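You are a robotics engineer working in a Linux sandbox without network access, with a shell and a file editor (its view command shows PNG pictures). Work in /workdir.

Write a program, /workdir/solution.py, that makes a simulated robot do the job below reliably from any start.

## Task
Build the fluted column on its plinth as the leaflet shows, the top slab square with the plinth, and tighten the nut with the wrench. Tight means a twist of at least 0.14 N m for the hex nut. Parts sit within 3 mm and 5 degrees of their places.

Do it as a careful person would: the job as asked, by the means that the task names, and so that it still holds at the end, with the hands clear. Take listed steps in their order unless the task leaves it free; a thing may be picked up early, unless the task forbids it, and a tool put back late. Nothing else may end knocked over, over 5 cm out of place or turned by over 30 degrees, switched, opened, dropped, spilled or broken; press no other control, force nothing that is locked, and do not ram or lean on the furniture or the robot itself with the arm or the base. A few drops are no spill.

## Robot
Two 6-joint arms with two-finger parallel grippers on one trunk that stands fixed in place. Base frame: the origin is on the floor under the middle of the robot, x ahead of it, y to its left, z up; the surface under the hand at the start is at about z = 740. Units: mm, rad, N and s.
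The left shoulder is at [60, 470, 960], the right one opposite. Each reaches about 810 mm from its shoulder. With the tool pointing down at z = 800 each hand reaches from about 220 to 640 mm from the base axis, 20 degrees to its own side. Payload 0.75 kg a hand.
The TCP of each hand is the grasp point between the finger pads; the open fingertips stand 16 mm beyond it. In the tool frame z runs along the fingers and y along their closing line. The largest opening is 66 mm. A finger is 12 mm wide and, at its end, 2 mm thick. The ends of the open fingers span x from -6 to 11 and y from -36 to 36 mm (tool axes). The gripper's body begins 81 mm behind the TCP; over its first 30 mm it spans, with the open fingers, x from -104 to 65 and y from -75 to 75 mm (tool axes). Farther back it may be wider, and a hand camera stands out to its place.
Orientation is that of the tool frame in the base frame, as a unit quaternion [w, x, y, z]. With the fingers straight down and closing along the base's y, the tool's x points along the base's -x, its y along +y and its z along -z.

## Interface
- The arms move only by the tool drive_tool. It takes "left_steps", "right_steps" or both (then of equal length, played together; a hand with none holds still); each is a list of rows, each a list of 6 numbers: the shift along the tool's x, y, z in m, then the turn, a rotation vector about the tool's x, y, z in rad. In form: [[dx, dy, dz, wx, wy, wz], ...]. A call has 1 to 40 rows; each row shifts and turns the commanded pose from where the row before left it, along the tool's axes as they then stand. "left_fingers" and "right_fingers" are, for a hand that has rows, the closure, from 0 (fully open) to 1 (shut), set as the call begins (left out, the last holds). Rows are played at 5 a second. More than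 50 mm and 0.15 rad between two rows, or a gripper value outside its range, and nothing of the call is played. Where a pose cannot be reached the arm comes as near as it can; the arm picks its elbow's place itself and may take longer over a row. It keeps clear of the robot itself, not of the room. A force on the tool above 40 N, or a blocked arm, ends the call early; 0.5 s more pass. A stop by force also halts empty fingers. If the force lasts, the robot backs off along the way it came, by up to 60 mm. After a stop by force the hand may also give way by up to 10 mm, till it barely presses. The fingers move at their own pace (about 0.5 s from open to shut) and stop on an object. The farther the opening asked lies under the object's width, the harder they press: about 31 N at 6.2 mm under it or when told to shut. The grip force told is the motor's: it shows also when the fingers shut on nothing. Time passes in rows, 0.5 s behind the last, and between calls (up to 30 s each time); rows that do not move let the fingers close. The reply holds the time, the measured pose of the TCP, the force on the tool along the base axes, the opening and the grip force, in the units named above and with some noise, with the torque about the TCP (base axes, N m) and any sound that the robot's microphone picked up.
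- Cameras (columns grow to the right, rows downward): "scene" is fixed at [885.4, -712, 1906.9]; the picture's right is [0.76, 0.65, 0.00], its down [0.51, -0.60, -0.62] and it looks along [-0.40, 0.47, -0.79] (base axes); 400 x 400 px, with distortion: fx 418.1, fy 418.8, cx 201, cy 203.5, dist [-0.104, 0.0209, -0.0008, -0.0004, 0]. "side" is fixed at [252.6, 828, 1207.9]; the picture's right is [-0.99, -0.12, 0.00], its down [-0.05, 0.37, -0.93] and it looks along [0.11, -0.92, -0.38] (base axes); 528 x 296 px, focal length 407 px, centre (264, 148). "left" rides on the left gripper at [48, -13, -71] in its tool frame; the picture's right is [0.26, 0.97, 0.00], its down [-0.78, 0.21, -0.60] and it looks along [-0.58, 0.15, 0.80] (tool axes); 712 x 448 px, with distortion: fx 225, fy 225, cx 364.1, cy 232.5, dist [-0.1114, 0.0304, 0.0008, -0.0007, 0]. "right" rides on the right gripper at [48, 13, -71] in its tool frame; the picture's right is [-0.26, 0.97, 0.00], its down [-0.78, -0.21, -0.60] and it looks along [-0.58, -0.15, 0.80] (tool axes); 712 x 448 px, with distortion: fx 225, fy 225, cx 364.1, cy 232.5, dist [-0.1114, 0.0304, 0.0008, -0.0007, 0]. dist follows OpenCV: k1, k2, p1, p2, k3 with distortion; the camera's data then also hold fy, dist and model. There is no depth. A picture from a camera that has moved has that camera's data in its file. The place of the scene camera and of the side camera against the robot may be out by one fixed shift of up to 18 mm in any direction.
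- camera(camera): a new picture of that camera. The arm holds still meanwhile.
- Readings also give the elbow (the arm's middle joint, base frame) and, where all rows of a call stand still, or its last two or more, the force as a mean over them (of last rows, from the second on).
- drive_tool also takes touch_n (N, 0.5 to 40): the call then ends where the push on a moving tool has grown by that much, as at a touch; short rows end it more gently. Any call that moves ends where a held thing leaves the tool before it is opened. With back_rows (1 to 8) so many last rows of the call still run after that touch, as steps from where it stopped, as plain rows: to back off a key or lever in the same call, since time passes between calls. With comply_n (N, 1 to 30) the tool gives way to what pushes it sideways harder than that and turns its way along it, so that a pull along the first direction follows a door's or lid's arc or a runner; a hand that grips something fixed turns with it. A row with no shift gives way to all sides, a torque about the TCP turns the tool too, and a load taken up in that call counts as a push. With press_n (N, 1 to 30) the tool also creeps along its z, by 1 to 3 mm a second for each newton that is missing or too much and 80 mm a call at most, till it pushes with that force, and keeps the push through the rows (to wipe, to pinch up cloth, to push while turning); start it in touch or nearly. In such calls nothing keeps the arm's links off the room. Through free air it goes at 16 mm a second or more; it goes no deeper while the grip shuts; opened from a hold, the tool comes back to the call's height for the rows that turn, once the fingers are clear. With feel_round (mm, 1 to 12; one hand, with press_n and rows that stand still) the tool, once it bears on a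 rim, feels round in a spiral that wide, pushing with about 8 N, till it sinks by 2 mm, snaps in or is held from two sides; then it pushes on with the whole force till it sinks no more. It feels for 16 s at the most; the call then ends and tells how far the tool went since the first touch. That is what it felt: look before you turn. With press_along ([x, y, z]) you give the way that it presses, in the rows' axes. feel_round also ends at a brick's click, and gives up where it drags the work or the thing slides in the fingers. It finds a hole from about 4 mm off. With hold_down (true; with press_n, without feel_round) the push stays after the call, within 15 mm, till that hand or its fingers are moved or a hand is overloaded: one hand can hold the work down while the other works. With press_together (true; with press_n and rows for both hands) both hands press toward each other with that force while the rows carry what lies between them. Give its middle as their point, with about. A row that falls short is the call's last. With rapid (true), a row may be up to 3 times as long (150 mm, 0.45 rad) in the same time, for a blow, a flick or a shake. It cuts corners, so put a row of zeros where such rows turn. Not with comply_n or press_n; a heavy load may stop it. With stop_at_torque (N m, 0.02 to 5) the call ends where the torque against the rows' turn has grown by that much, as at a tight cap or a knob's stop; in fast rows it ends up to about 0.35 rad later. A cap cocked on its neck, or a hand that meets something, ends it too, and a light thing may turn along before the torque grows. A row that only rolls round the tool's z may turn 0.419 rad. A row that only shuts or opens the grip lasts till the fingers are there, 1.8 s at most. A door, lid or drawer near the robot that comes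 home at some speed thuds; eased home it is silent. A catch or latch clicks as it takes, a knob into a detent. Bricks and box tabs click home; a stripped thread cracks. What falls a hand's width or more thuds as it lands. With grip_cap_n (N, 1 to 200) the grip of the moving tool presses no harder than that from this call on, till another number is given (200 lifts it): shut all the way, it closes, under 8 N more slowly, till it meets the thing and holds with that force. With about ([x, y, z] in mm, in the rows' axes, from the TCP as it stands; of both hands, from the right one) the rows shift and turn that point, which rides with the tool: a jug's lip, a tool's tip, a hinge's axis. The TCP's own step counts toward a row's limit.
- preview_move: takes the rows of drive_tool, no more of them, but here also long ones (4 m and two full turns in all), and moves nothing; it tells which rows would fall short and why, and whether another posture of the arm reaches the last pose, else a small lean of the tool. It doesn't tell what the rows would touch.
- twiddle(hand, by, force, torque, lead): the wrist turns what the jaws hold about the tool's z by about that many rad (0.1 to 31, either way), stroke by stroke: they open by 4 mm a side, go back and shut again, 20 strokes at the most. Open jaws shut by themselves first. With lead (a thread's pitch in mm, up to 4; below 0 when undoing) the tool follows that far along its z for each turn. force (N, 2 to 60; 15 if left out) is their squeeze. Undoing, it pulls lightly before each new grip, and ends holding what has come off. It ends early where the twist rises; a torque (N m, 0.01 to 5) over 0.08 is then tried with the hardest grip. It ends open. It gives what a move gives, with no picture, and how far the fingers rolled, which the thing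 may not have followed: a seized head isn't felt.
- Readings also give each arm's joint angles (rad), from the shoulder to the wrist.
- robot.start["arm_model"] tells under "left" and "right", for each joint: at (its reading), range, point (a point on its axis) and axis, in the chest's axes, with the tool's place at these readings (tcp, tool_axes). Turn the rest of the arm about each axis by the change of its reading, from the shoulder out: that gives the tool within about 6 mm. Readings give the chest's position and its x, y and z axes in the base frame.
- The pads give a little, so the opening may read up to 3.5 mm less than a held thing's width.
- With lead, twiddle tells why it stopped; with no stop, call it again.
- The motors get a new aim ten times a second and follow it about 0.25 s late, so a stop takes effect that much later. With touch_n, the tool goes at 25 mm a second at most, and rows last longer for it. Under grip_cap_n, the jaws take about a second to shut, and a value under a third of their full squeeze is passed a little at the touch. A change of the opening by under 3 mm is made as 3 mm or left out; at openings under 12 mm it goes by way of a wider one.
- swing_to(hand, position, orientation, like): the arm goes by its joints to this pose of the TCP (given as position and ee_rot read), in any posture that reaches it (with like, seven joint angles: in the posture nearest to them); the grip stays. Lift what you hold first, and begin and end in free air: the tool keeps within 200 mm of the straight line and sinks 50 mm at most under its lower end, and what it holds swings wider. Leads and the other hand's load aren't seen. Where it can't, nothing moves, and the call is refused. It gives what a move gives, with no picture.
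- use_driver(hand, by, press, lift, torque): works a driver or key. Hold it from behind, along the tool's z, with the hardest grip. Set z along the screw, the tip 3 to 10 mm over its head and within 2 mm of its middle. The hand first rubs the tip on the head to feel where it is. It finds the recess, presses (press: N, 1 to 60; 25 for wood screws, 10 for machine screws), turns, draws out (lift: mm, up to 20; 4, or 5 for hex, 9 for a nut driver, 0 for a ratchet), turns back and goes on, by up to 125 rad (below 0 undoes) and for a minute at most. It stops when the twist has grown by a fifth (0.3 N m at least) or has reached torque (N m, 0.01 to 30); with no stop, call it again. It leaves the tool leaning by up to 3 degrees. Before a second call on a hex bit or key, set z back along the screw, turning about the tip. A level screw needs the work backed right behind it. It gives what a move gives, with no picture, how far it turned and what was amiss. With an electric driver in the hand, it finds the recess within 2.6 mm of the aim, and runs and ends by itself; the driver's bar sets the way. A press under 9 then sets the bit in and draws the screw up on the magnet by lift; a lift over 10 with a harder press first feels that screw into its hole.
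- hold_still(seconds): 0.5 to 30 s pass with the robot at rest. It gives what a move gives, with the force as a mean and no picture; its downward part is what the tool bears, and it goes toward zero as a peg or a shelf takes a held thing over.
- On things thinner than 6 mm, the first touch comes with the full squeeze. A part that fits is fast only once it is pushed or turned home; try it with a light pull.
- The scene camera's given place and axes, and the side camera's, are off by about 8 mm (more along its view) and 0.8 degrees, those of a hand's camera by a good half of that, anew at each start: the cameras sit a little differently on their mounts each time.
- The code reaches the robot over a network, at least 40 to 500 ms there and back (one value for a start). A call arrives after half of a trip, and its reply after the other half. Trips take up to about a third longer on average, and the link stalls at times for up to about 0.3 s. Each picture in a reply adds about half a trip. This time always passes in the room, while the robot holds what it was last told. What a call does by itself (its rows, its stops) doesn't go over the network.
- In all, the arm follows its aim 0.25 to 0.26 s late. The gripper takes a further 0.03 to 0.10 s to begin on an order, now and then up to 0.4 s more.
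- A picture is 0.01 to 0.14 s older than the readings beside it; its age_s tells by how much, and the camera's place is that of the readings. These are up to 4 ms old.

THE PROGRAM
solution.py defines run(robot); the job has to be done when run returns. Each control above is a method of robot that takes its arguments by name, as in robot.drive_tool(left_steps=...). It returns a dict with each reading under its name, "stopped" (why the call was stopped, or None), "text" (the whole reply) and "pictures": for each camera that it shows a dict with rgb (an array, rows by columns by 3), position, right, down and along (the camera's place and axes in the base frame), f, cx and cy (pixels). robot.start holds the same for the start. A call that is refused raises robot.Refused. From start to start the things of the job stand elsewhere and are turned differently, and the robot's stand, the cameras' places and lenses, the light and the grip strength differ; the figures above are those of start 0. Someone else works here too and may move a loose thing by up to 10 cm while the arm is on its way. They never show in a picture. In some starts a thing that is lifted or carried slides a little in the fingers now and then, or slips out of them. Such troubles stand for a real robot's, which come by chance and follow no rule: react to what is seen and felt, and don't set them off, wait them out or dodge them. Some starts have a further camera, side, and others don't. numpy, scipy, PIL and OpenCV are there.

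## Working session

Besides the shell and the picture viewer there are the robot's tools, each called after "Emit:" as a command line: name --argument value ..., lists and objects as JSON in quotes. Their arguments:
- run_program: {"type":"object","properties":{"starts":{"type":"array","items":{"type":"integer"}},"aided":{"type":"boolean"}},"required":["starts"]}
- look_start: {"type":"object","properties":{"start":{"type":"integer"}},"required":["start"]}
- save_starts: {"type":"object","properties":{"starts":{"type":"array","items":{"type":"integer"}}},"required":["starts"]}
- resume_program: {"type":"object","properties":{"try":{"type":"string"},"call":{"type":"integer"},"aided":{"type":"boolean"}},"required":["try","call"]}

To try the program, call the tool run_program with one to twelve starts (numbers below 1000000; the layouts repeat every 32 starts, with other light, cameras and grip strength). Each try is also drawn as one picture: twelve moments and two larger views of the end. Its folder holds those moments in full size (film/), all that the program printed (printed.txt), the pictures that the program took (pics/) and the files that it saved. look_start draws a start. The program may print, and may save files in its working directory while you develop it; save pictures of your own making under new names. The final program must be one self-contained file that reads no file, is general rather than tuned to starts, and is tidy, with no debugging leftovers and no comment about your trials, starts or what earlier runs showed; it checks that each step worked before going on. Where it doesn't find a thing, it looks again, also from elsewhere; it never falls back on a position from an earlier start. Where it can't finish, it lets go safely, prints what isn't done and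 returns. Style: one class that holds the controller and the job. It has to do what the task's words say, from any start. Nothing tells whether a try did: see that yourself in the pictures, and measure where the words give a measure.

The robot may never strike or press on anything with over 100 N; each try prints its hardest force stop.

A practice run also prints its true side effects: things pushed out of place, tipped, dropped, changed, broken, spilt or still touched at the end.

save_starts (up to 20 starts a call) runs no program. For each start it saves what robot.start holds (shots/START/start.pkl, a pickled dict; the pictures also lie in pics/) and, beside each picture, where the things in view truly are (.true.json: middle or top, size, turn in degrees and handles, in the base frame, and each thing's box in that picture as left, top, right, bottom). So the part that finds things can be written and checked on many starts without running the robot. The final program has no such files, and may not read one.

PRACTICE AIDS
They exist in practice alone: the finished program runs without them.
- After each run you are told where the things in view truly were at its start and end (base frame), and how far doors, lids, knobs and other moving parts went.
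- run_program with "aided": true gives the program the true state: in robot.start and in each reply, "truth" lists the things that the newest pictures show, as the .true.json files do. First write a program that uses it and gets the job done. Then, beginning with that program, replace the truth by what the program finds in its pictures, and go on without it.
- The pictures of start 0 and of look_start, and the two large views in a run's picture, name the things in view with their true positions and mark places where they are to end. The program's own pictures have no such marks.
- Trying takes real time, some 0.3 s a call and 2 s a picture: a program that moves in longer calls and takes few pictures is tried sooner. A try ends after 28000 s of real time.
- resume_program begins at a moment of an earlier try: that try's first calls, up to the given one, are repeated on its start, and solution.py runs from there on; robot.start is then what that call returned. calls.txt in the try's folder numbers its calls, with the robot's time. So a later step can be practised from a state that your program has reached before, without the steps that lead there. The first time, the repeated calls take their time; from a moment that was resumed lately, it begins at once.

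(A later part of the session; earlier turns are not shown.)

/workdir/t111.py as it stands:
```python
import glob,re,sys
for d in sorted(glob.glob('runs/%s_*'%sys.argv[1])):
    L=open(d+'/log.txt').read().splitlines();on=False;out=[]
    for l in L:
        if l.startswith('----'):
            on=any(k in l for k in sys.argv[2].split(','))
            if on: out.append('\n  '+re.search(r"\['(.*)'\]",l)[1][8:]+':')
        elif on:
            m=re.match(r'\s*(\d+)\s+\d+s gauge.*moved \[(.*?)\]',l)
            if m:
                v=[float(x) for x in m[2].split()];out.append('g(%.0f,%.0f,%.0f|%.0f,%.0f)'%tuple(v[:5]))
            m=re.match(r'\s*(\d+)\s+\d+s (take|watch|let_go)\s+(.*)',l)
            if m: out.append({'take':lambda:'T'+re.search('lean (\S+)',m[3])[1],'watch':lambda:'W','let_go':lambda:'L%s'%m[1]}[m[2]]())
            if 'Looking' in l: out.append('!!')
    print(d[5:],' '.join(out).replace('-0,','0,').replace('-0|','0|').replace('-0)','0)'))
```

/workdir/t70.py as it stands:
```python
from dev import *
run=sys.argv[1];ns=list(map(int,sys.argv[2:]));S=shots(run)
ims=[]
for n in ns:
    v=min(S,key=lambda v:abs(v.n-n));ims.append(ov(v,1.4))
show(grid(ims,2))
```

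View /workdir/v/a.png

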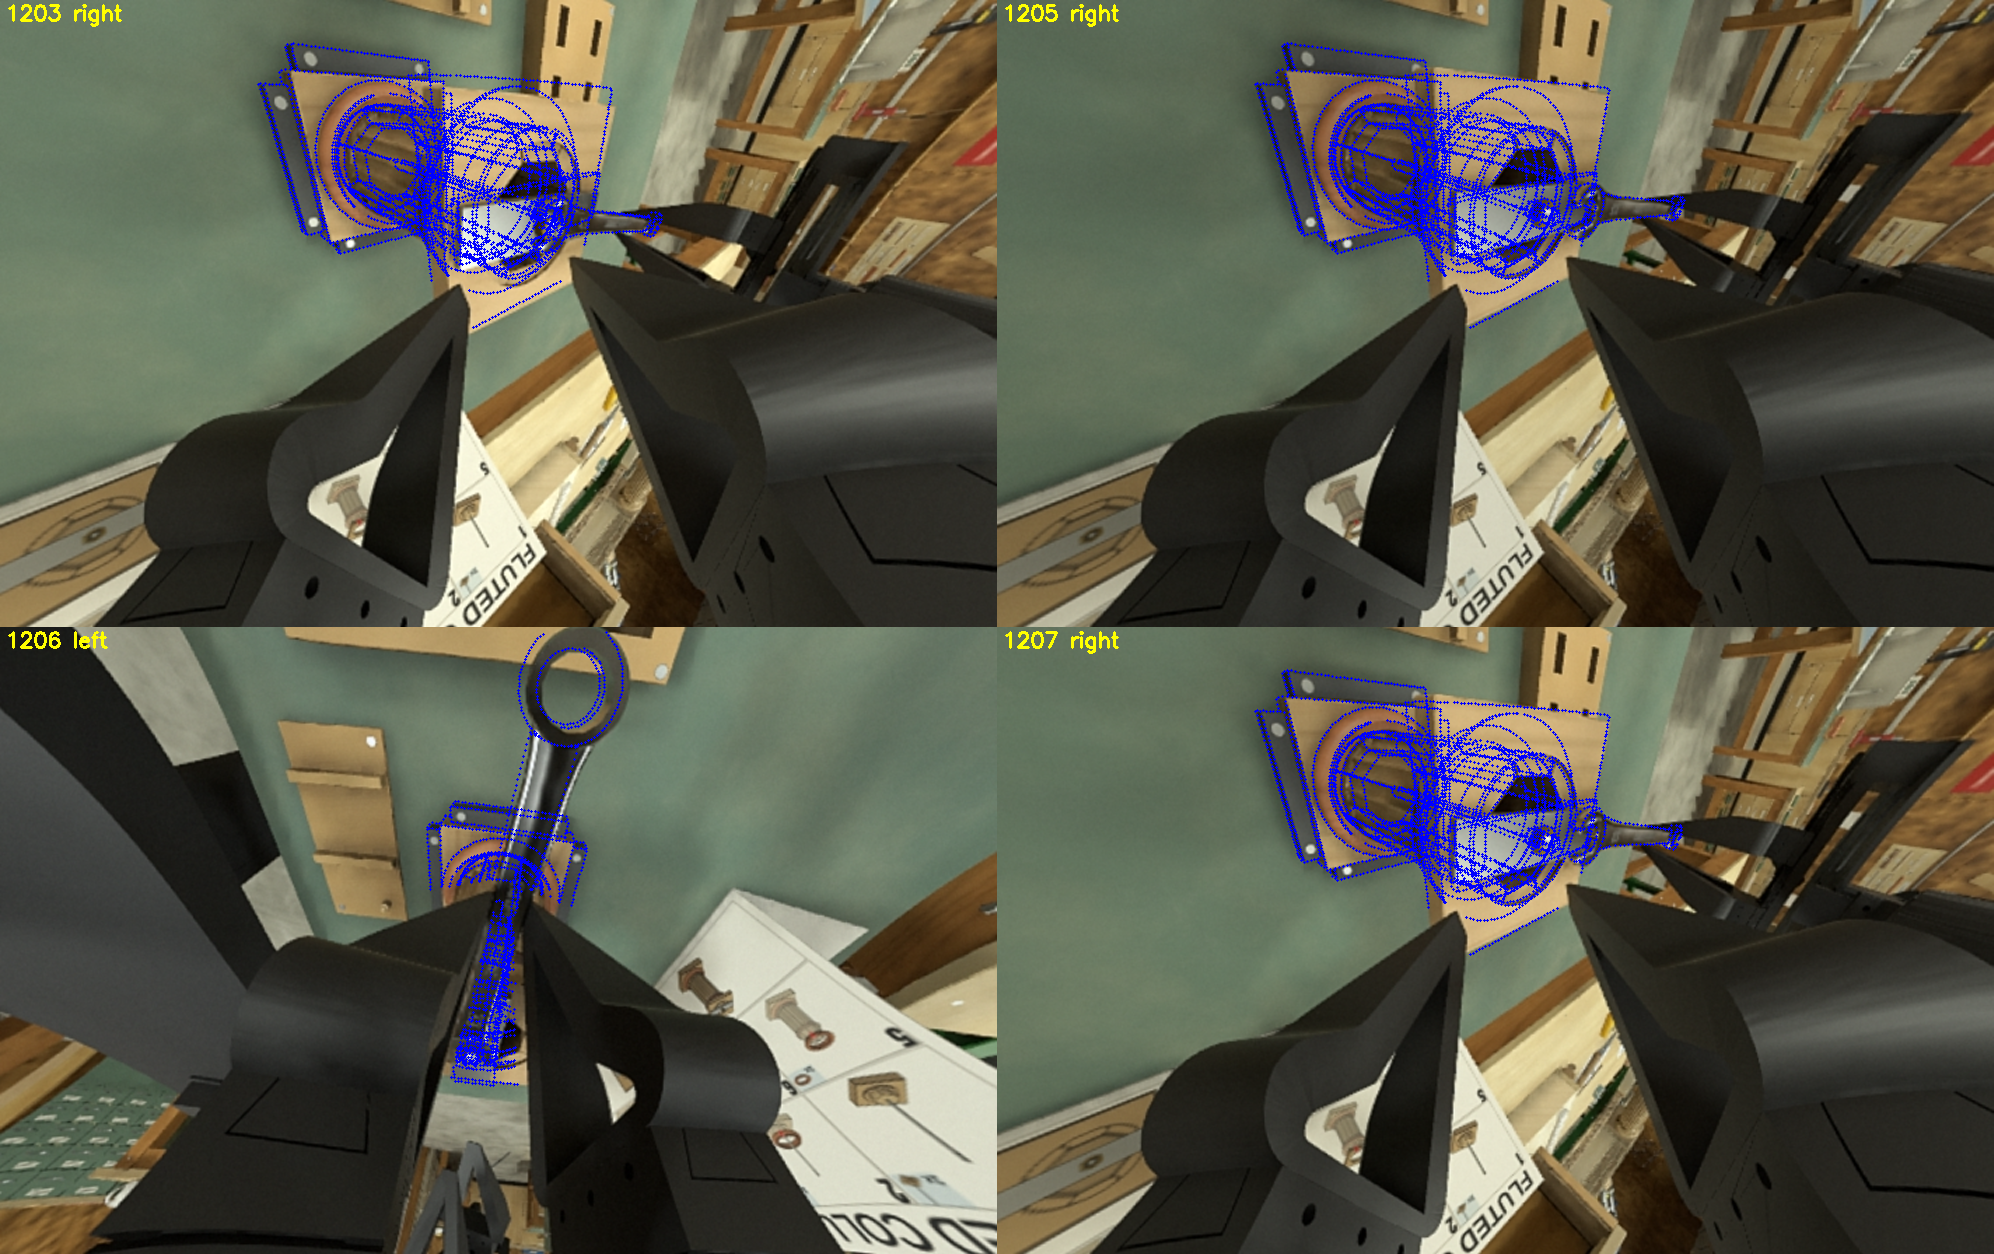

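```bash
cd /workdir; cat t116.py; python3 t116.py | tail -50; python3 t70.py 017_start171 349 358 361 364
```

```text
from dev import *
import re,collections
C=collections.Counter()
for d in sorted(glob.glob('runs/01[567]_*')):
    TT=pickle.load(open(d+'/track.pkl','rb'));T={t['n']:t for t in TT};L=open(d+'/log.txt').read().splitlines()
    for i,l in enumerate(L):
        m=re.match(r'\s*(\d+)\s+\d+s check\s+stave',l)
        if m and re.match(r'\s*(\d+)\s+\d+s check\s+stave',L[i-1]):
            n=int(m[1]);t=[t for t in TT if t['n']<n][-1];w=t['w']-13;h=t['hand'];P=forward(h,t['q']);lean=np.degrees(np.arccos(-P[2,2]))
            res='ok';mv=None;g=[t['w'] for t in TT if t['n']>n and t['opt'].get(h+'_fingers')==1][:1]
            for l2 in L[i+1:i+5]:
                if 'Looking' in l2: res=l2[22:].replace('the commanded pose is now the measured one','')[:90];break
                m2=re.search(r'gauge.*moved \[(.*?)\]',l2)
                if m2: mv=np.array([float(x) for x in m2[1].split()]);break
            C[round(w/4)*4,res=='ok']+=1
            if w>20 or res!='ok' or np.abs(mv[:3]).max()>4: print(d[5:],n,h[0],'w%.1f'%w,'lean%.0f'%lean,'grip',g,mv if res=='ok' else res)
print(C)
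015_start98 393 l w28.3 lean41 grip [27.9] [ 0.8 -0.5 -0.2 -0.4 -0.1 -0.7]
015_start99 252 l w9.4 lean3 grip [8.7] [-0.  -0.2 -4.1 -0.7 -0.3  0.3]
015_start99 282 l w9.6 lean22 grip [8.6] [-7.9  9.5 -3.6  2.1  2.6  1.2]
016_start132 394 l w27.3 lean52 grip [25.8] [-1.2 -0.3  0.3 -0.1  0.2  0.5]
016_start138 286 l w31.5 lean60 grip [0.0]  the stave is not between the fingers.
016_start138 364 l w31.1 lean40 grip [30.0] [-0.4  0.  -0.1 -0.1  0.1 -0. ]
016_start138 383 l w31.1 lean21 grip [30.0] [-4.3 -0.2  0.5 -0.3  1.3  0.6]
016_start139 144 l w31.0 lean33 grip [29.8] [-3.   0.3 -4.6 -0.5 -3.   6.6]
016_start139 380 l w31.5 lean61 grip [28.0] [-0.6  0.7 -0.   0.  -0.2 -2.6]
016_start139 498 l w31.5 lean9 grip [30.1] [ 0.2 -0.4 -0.1 -0.4 -0.1  0.1]
016_start139 518 l w31.2 lean28 grip [30.1] [-1.  -0.4 -1.1 -0.6 -0.2 -0.1]
016_start139 567 l w31.5 lean11 grip [27.2]  the left arm was stopped: stopped in row 3 (left hand): the held thing left the tool; .
016_start139 649 l w31.6 lean11 grip [27.7]  the left arm was stopped: stopped in row 3 (left hand): the held thing left the tool; .
016_start139 730 l w31.0 lean9 grip [28.5] [-0.  -0.9  0.2 -0.4  0.1 -1.3]
016_start140 208 l w9.7 lean22 grip [8.5] [  1.6 -11.7   0.4  -4.3  -0.8  -0.3]
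016_start140 265 l w28.8 lean40 grip [27.8] [ 0.7  2.   0.2  0.6 -0.   0.3]
016_start143 258 l w28.8 lean33 grip [27.8] [-0.  -1.   0.3 -0.3  0.  -0.4]
016_start144 272 l w28.2 lean31 grip [27.8] [-0.8  0.6  0.2  0.2  0.2 -0.1]
016_start150 313 l w28.5 lean51 grip [27.9] [-0.1  1.9  1.4  0.8  0.7  1.5]
016_start150 338 r w9.4 lean42 grip [8.5] [ 0.8  5.7  1.3  1.6 -0.3 -2.1]
016_start155 311 l w28.5 lean41 grip [27.9] [-0.5 -1.3  0.  -0.7  0.1 -0. ]
016_start157 220 l w9.8 lean39 grip [8.5]  the left arm was stopped: stopped in row 5 (left hand): the held thing left the tool; .
016_start157 452 l w29.2 lean40 grip [27.5] [0.4 0.9 0.5 0.4 0.  0.7]
016_start157 581 l w31.5 lean30 grip [29.6] [-0.2  0.6 -0.8 -0.2  1.8 -5.1]
016_start157 601 l w30.9 lean20 grip [29.2] [ 2.2 -1.1 -0.6  0.   0.2  7.2]
016_start157 644 r w30.9 lean50 grip [30.3] [-0.1  0.2 -0.7  0.2 -0.1 -0.4]
017_start161 304 l w28.4 lean31 grip [27.8] [ 0.9  0.7 -0.   0.1 -0.2 -0.7]
017_start161 355 l w9.8 lean14 grip [8.5] [ 0.8 -4.6 -4.1 -1.6 -0.2 -1.5]
017_start164 106 r w8.6 lean41 grip [8.4] [-0.2 -6.6 -6.9  1.   0.1 -3.6]
017_start164 133 r w10.0 lean39 grip [8.4] [-0.3 12.4  0.4  3.6 -0.2  1.1]
017_start164 459 r w9.3 lean29 grip [0.0]  the stave is not between the fingers.
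017_start164 540 l w26.8 lean52 grip [25.2]  the left arm was stopped: stopped in row 5 (left hand): the held thing left the tool; .
017_start164 752 r w30.9 lean68 grip [30.0] [-0.   0.4 -0.8  0.1 -0.   0.2]
017_start171 77 r w29.0 lean46 grip [27.7]  the right arm was stopped: stopped in row 26 (right hand): the held thing left the tool; 
017_start171 349 l w31.5 lean60 grip [29.8]  the stave is not to be seen in the hand.
017_start171 455 l w31.1 lean29 grip [30.0] [-0.2 -0.8 -0.5 -0.3  0.2  0.4]
017_start171 509 l w31.5 lean9 grip [30.0] [ 0.6 -0.3  0.3 -0.2 -0.3  0.7]
017_start171 526 l w31.1 lean29 grip [29.8] [-0.6  0.8 -0.5  0.1  0.9 -7.2]
017_start171 578 r w31.1 lean20 grip [29.8] [-0.1 -0.4 -0.2  0.1  0.2  0. ]
017_start172 102 l w8.2 lean22 grip [8.4] [  3.5 -22.    0.3  -7.4  -1.2  -0.5]
017_start172 282 l w28.6 lean41 grip [28.0] [ 0.3  0.2  0.4  0.2 -0.   0.7]
017_start176 436 l w28.3 lean31 grip [27.8] [-0.2  0.4  0.5  0.2  0.1 -0. ]
017_start179 318 l w28.8 lean51 grip [27.7] [ 0.2  1.3  0.   0.6 -0.  -0.1]
017_start179 380 l w28.6 lean41 grip [27.7] [ 0.2  0.1 -0.  -0.  -0.   1. ]
017_start179 405 r w31.3 lean10 grip [30.0] [-0.9  0.1 -0.3  0.1  0.   0.7]
017_start182 397 l w28.6 lean51 grip [27.7]  the left arm was stopped: stopped in row 5 (left hand): the held thing left the tool; .
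017_start182 481 l w28.9 lean51 grip [27.7] [-0.   0.3  0.3  0.2  0.1 -0.1]
017_start187 156 l w9.6 lean39 grip [8.6] [-0.4  4.4 -1.9  0.5 -0.1  1.8]
017_start187 296 l w28.6 lean42 grip [27.8] [ 0.4 -0.1 -0.1  0.1 -0.   1.4]
Counter({(8, True): 297, (28, True): 30, (32, True): 17, (12, True): 12, (28, False): 5, (32, False): 5, (8, False): 4})
```

View /workdir/v/a.png

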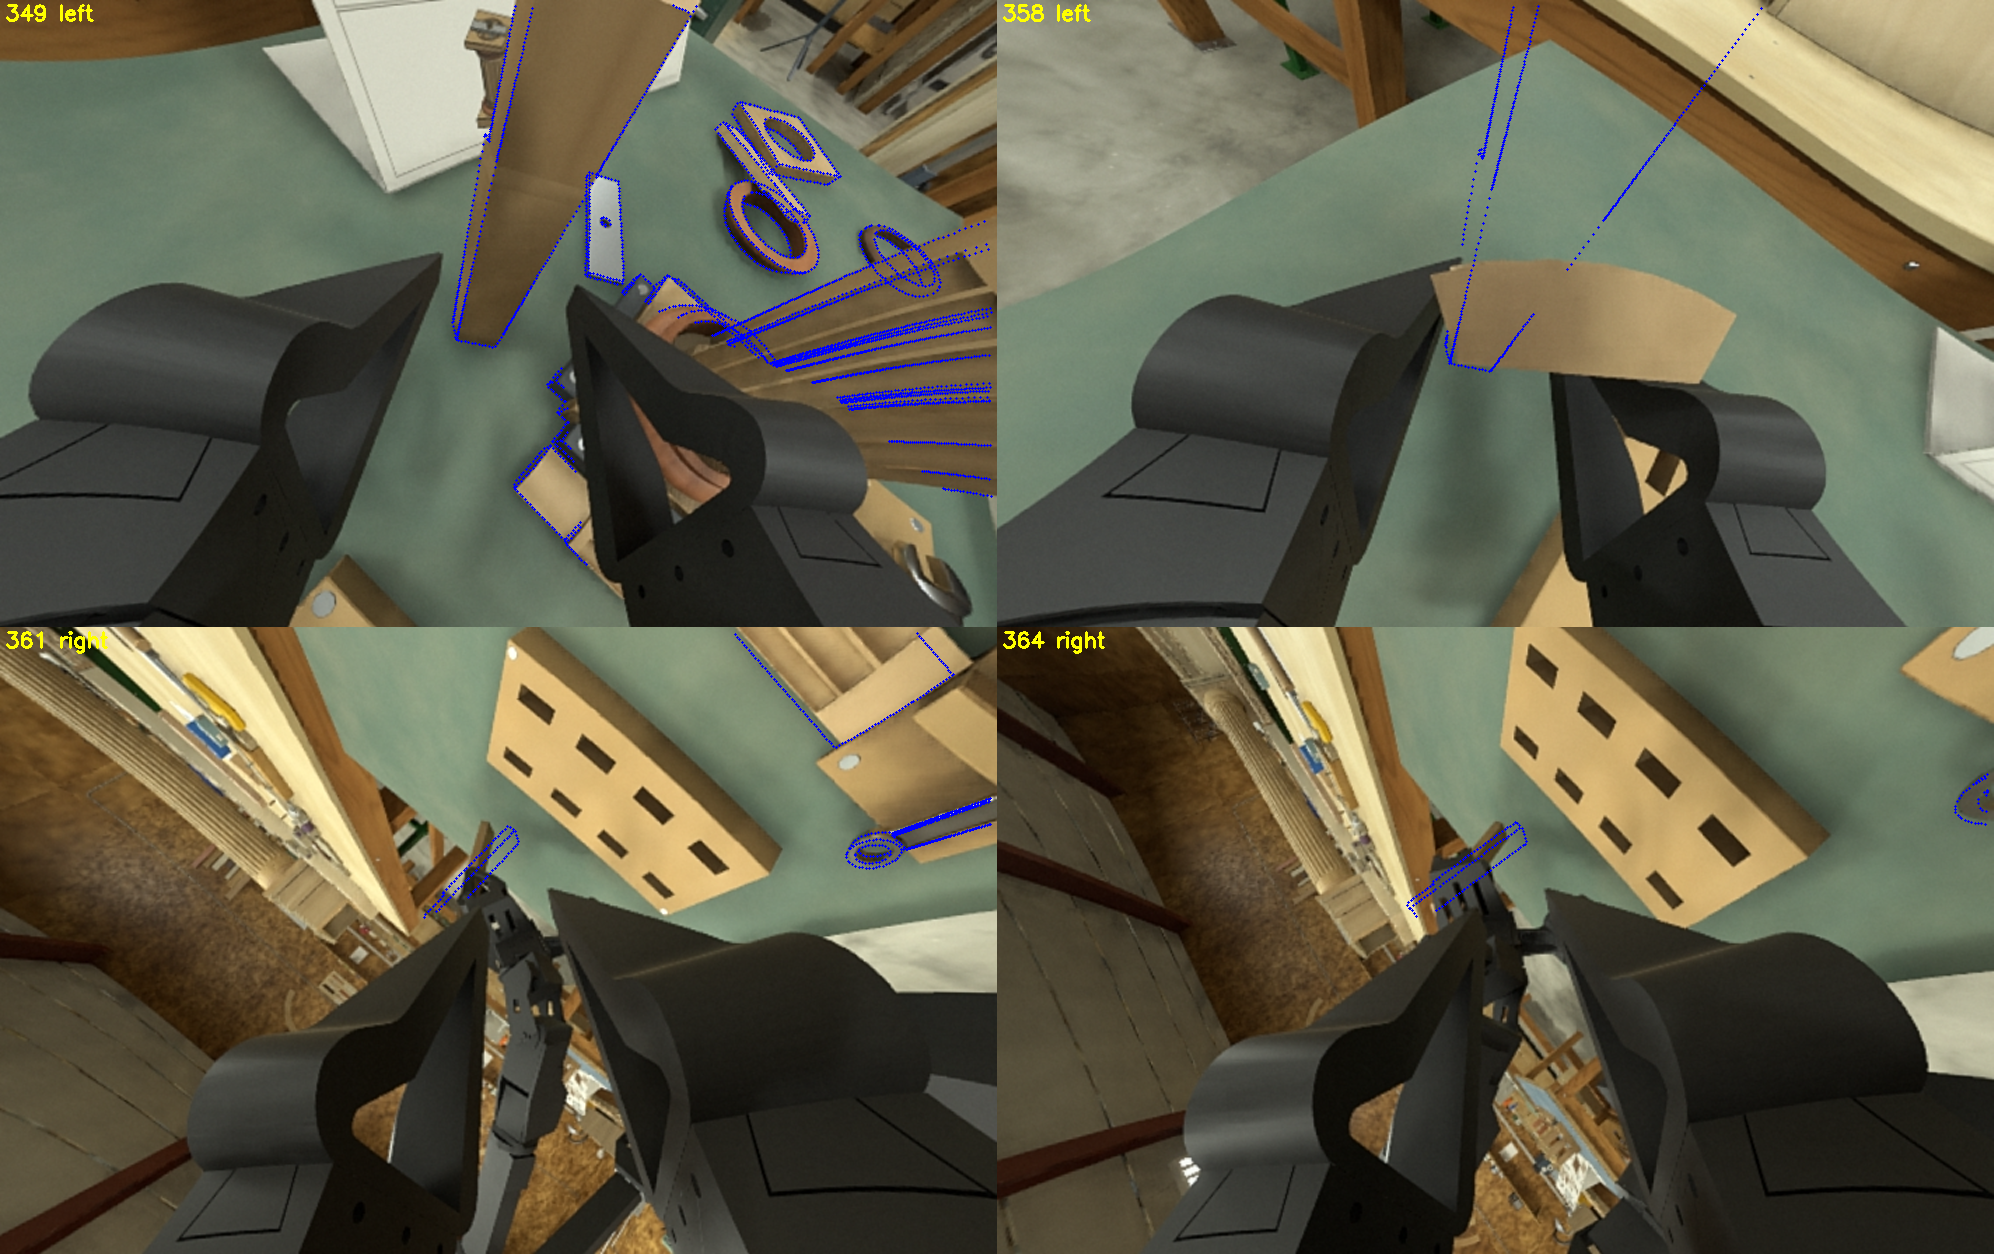

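```bash
cd /workdir; for d in runs/01[67]_*; do grep -A4 -E "take +stave.* w2[78]\." $d/log.txt | sed -E 's/ +/ /g' | awk -v d=${d#runs/} '/take stave/{t=$0} /guide z/&&t{print d, t, "->", $4; t=""} /Looking/&&t{print d,t,"-> LOST"; t=""}' | cut -c1-140; done; python3 t111.py 017 "base ring" | head -30; python3 t111.py 016 "base ring" | head -30
```

```text
016_start132  400 758s take stave left w27.0 lean -50 cost 21.6 width 25.8 at [628. 47. 740.] -> z5.9
016_start140  269 518s take stave left w28.8 lean -40 cost 8.3 width 27.8 at [689. 197. 744.] -> z50.0
016_start143  261 409s take stave left w28.8 lean -30 cost 7.7 width 27.8 at [295. 256. 739.] -> z50.0
016_start144  275 511s take stave left w28.8 lean -30 cost 8.2 width 27.8 at [583. 110. 742.] -> z50.0
016_start150  316 516s take stave left w28.8 lean -50 cost 13.2 width 27.9 at [758. 229. 737.] -> z6.0
016_start155  315 535s take stave left w28.8 lean -40 cost 7.6 width 27.9 at [418. 278. 740.] -> z50.0
016_start157  459 822s take stave left w28.8 lean -40 cost 7.0 width 27.5 at [411. 356. 743.] -> z50.0
017_start161  307 547s take stave left w28.8 lean -30 cost 9.5 width 27.8 at [656. 388. 740.] -> z6.0
017_start171  81 149s take stave right w28.8 lean -30 cost 6.5 width 27.7 at [301. -36. 749.] -> LOST
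017_start172  289 464s take stave left w28.8 lean -40 cost 8.3 width 28.0 at [690. 199. 743.] -> z50.0
017_start176  440 640s take stave left w28.8 lean -30 cost 8.2 width 27.8 at [584. 111. 742.] -> z50.0
017_start179  321 544s take stave left w28.8 lean -50 cost 7.6 width 27.7 at [677. 325. 744.] -> z50.0
017_start179  385 643s take stave left w28.8 lean -40 cost 8.2 width 27.7 at [682. 260. 743.] -> z50.0
017_start182  484 779s take stave left w28.8 lean -50 cost 13.8 width 27.7 at [756. 226. 736.] -> z6.3
017_start187  299 453s take stave left w28.8 lean -40 cost 7.6 width 27.8 at [417. 278. 740.] -> z50.0
017_start161 
  base ring: T-30 g(1,2,2|0,1) g(0,0,0|0,0) L93
017_start164 
  base ring: T-30 g(0,2,0|0,0) g(0,0,-1|1,-1) L100
017_start167 
  base ring: T-30 g(0,-4,2|0,4) g(0,0,0|0,0) L95
017_start169 
  base ring: T-30 g(0,3,-2|-6,2) g(0,0,0|0,0) L103
017_start171 
  base ring: T-30 !! 
  base ring: T-30 g(0,1,1|0,2) g(0,0,0|0,0) L182
017_start172 
  base ring: T-30 g(0,2,1|-1,1) g(0,0,0|0,0) L96
017_start176 
  base ring: !! 
  base ring: T-30 g(1,-4,1|0,0) g(0,0,0|0,0) L183
017_start179 
  base ring: T-30 g(0,2,2|-1,2) g(0,0,0|0,0) L101 
  base ring: !! 
  base ring: T30 g(0,3,8|0,4) g(0,-1,-2|-2,2) L199
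017_start182 
  base ring: T-30 g(0,-2,1|0,1) g(0,0,0|0,0) L107
017_start184 
  base ring: T-30 g(0,-2,2|0,2) g(0,0,0|0,0) L104
017_start187 
  base ring: T-30 g(0,-2,0|0,1) g(0,0,0|0,0) L95
017_start189 
  base ring: T30 g(0,-3,1|4,4) g(0,0,0|0,0) L103
016_start132 
  base ring: T-30 g(0,-3,4|1,3) g(-1,0,1|0,1) L109
016_start135 
  base ring: T-30 g(0,-2,-6|-6,1) g(0,0,0|0,0) L94
016_start137 
  base ring: !! 
  base ring: T-30 g(0,-4,-7|-3,-2) g(0,-1,8|6,4) L173
016_start138 
  base ring: T-30 g(0,4,1|-1,1) g(0,0,0|0,0) L98
016_start139 
  base ring: !! 
  base ring: T-20 g(-3,0,-5|0,-3) !! 
  base ring: T-30 g(0,0,1|0,2) g(0,0,0|0,0) L265
016_start140 
  base ring: T-30 g(0,2,2|0,1) g(0,0,0|0,0) L96
016_start143 
  base ring: T-30 g(0,-2,1|0,2) g(0,0,0|0,0) L98
016_start144 
  base ring: T-30 g(0,2,0|0,0) g(0,0,0|0,0) L95
016_start149 
  base ring: !! 
  base ring: T-30 g(0,1,3|0,4) g(0,0,0|0,0) L164
016_start150 
  base ring: T-30 g(0,-4,-1|-1,0) g(0,0,3|2,2) L99
016_start155 
  base ring: T-30 g(0,-3,2|1,2) g(0,0,0|0,0) L95
016_start157 
  base ring: T30 g(0,-6,1|0,3) g(0,0,0|0,0) L99 
  base ring: !! 
  base ring: T-70 g(-3,-1,0|0,1) L189/workdir/t111.py:13: SyntaxWarning: invalid escape sequence '\S'
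  if m: out.append({'take':lambda:'T'+re.search('lean (\S+)',m[3])[1],'watch':lambda:'W','let_go':lambda:'L%s'%m[1]}[m[2]]())
/workdir/t111.py:13: SyntaxWarning: invalid escape sequence '\S'
  if m: out.append({'take':lambda:'T'+re.search('lean (\S+)',m[3])[1],'watch':lambda:'W','let_go':lambda:'L%s'%m[1]}[m[2]]())
```

```bash
cd /workdir; grep -h "inspect_nut" runs/01[67]_*/log.txt | sed -E 's/ +/ /g' | cut -c1-110 | sort -k5,5 | awk '{printf "%s/%s/t%s  ", $5,$6,$8}'; echo; python3 t111.py 017 "stave" 2>/dev/null | grep -E "^0|!!|W" | cut -c1-200;  python3 t111.py 016 "stave" 2>/dev/null | grep -E "^0|!!|W" | cut -c1-200
```

```text
0.35/n201/t0  0.46/n236/t90  0.48/n173/t62  0.48/n219/t90  0.49/n244/t90  0.49/n217/t90  0.49/n223/t90  0.50/n220/t88  0.52/n176/t90  0.52/n223/t90  0.52/n243/t90  0.53/n215/t90  0.54/n214/t90  0.54/n251/t90  0.55/n221/t89  0.55/n196/t90  0.56/n225/t90  0.57/n194/t90  0.62/n167/t0  0.63/n242/t43  0.64/n219/t0  0.65/n246/t0  0.65/n259/t41  0.66/n258/t0  0.68/n206/t0  0.69/n242/t0  0.70/n249/t0  0.71/n234/t0  0.71/n219/t0  0.73/n198/t0  0.74/n262/t0  0.74/n225/t0  0.76/n262/t0  0.77/n245/t0  0.79/n201/t0  0.79/n252/t0  0.79/n184/t0  0.81/n231/t0  0.81/n213/t0  
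017_start161 
017_start164 
  stave: T-60 g(-1,-2,-1|-1,0) g(3,-16,2|-5,-1) g(-1,4,-4|-2,0) W g(-1,19,1|3,1) g(0,0,4|4,1) g(-1,-11,1|-3,1) g(3,6,1|3,-1) g(3,-11,1|-1,0) g(4,5,2|1,-1) !! 
  stave: g(3,-5,2|-4,-1) T-60 g(0,1,0|0,0) g(2,5,-2|-1,-1) g(-2,4,-3|-1,1) W g(4,-2,3|2,-1) L449 
  stave: !! 
  stave: !! 
  stave: !! 
  stave: !! 
  stave: T20 g(0,0,-1|0,0) L766 T-70 g(-1,0,0|0,0) g(-2,0,0|0,1) g(0,0,0|0,0) W g(0,0,0|0,0) L804
017_start167 
  stave: T-50 g(0,0,0|0,0) g(0,0,1|0,0) g(0,-1,0|0,0) W g(1,-1,0|0,0) L312
017_start169 
  stave: T-30 g(-2,0,0|-1,1) g(3,-9,0|-4,-1) g(0,1,0|1,0) W g(3,1,0|0,-1) L157 
  stave: T-40 g(-1,0,1|0,0) g(1,0,0|0,0) g(0,3,0|1,0) W g(0,2,0|0,0) L360
017_start171 
  stave: T-30 !! 
017_start172 
017_start176 
  stave: T-40 g(-1,0,0|0,0) g(2,0,0|0,-1) g(0,6,0|1,0) W g(3,4,0|1,-1) L362 
017_start179 
017_start182 
  stave: !! 
  stave: !! 
017_start184 
  stave: T-40 g(0,0,0|0,0) g(-3,4,0|1,1) g(-2,5,5|1,0) W g(-3,5,6|0,0) g(3,-3,5|-1,-1) g(-3,6,1|0,0) g(2,-4,2|0,0) g(0,-2,1|0,0) g(5,-3,3|-2,-2) !! 
  stave: g(5,-3,-1|3,0) T-20 g(-1,0,0|0,0) g(-2,-1,-1|-1,1) g(1,2,2|1,0) W g(2,3,1|1,0) L535
017_start187 
017_start189 
  stave: T-60 g(-1,0,0|0,0) g(1,0,0|0,-1) g(-1,0,0|0,0) W g(2,2,0|1,-1) L261 
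  stave: T-50 g(2,-1,1|0,0) g(1,0,0|0,0) g(1,0,0|1,0) W g(1,0,0|0,0) L332 
016_start132 
  stave: T-40 g(2,1,0|0,-1) !! 
016_start135 
016_start137 
016_start138 
  stave: !! 
016_start139 
  stave: T-30 g(-1,1,0|0,0) L396 !! 
  stave: !! 
  stave: !! 
  stave: T0 g(0,-1,0|0,0) L748 !! 
016_start140 
016_start143 
016_start144 
016_start149 
016_start150 
016_start155 
016_start157 
  stave: !! 
  stave: T-60 g(0,0,0|0,0) !! 
  stave: T-40 g(0,1,0|0,0) !! 
  stave: !! 
  stave: !! 
  stave: !! 
  stave: !! 
  stave: !! 
  stave: !! 
  stave: !!
```

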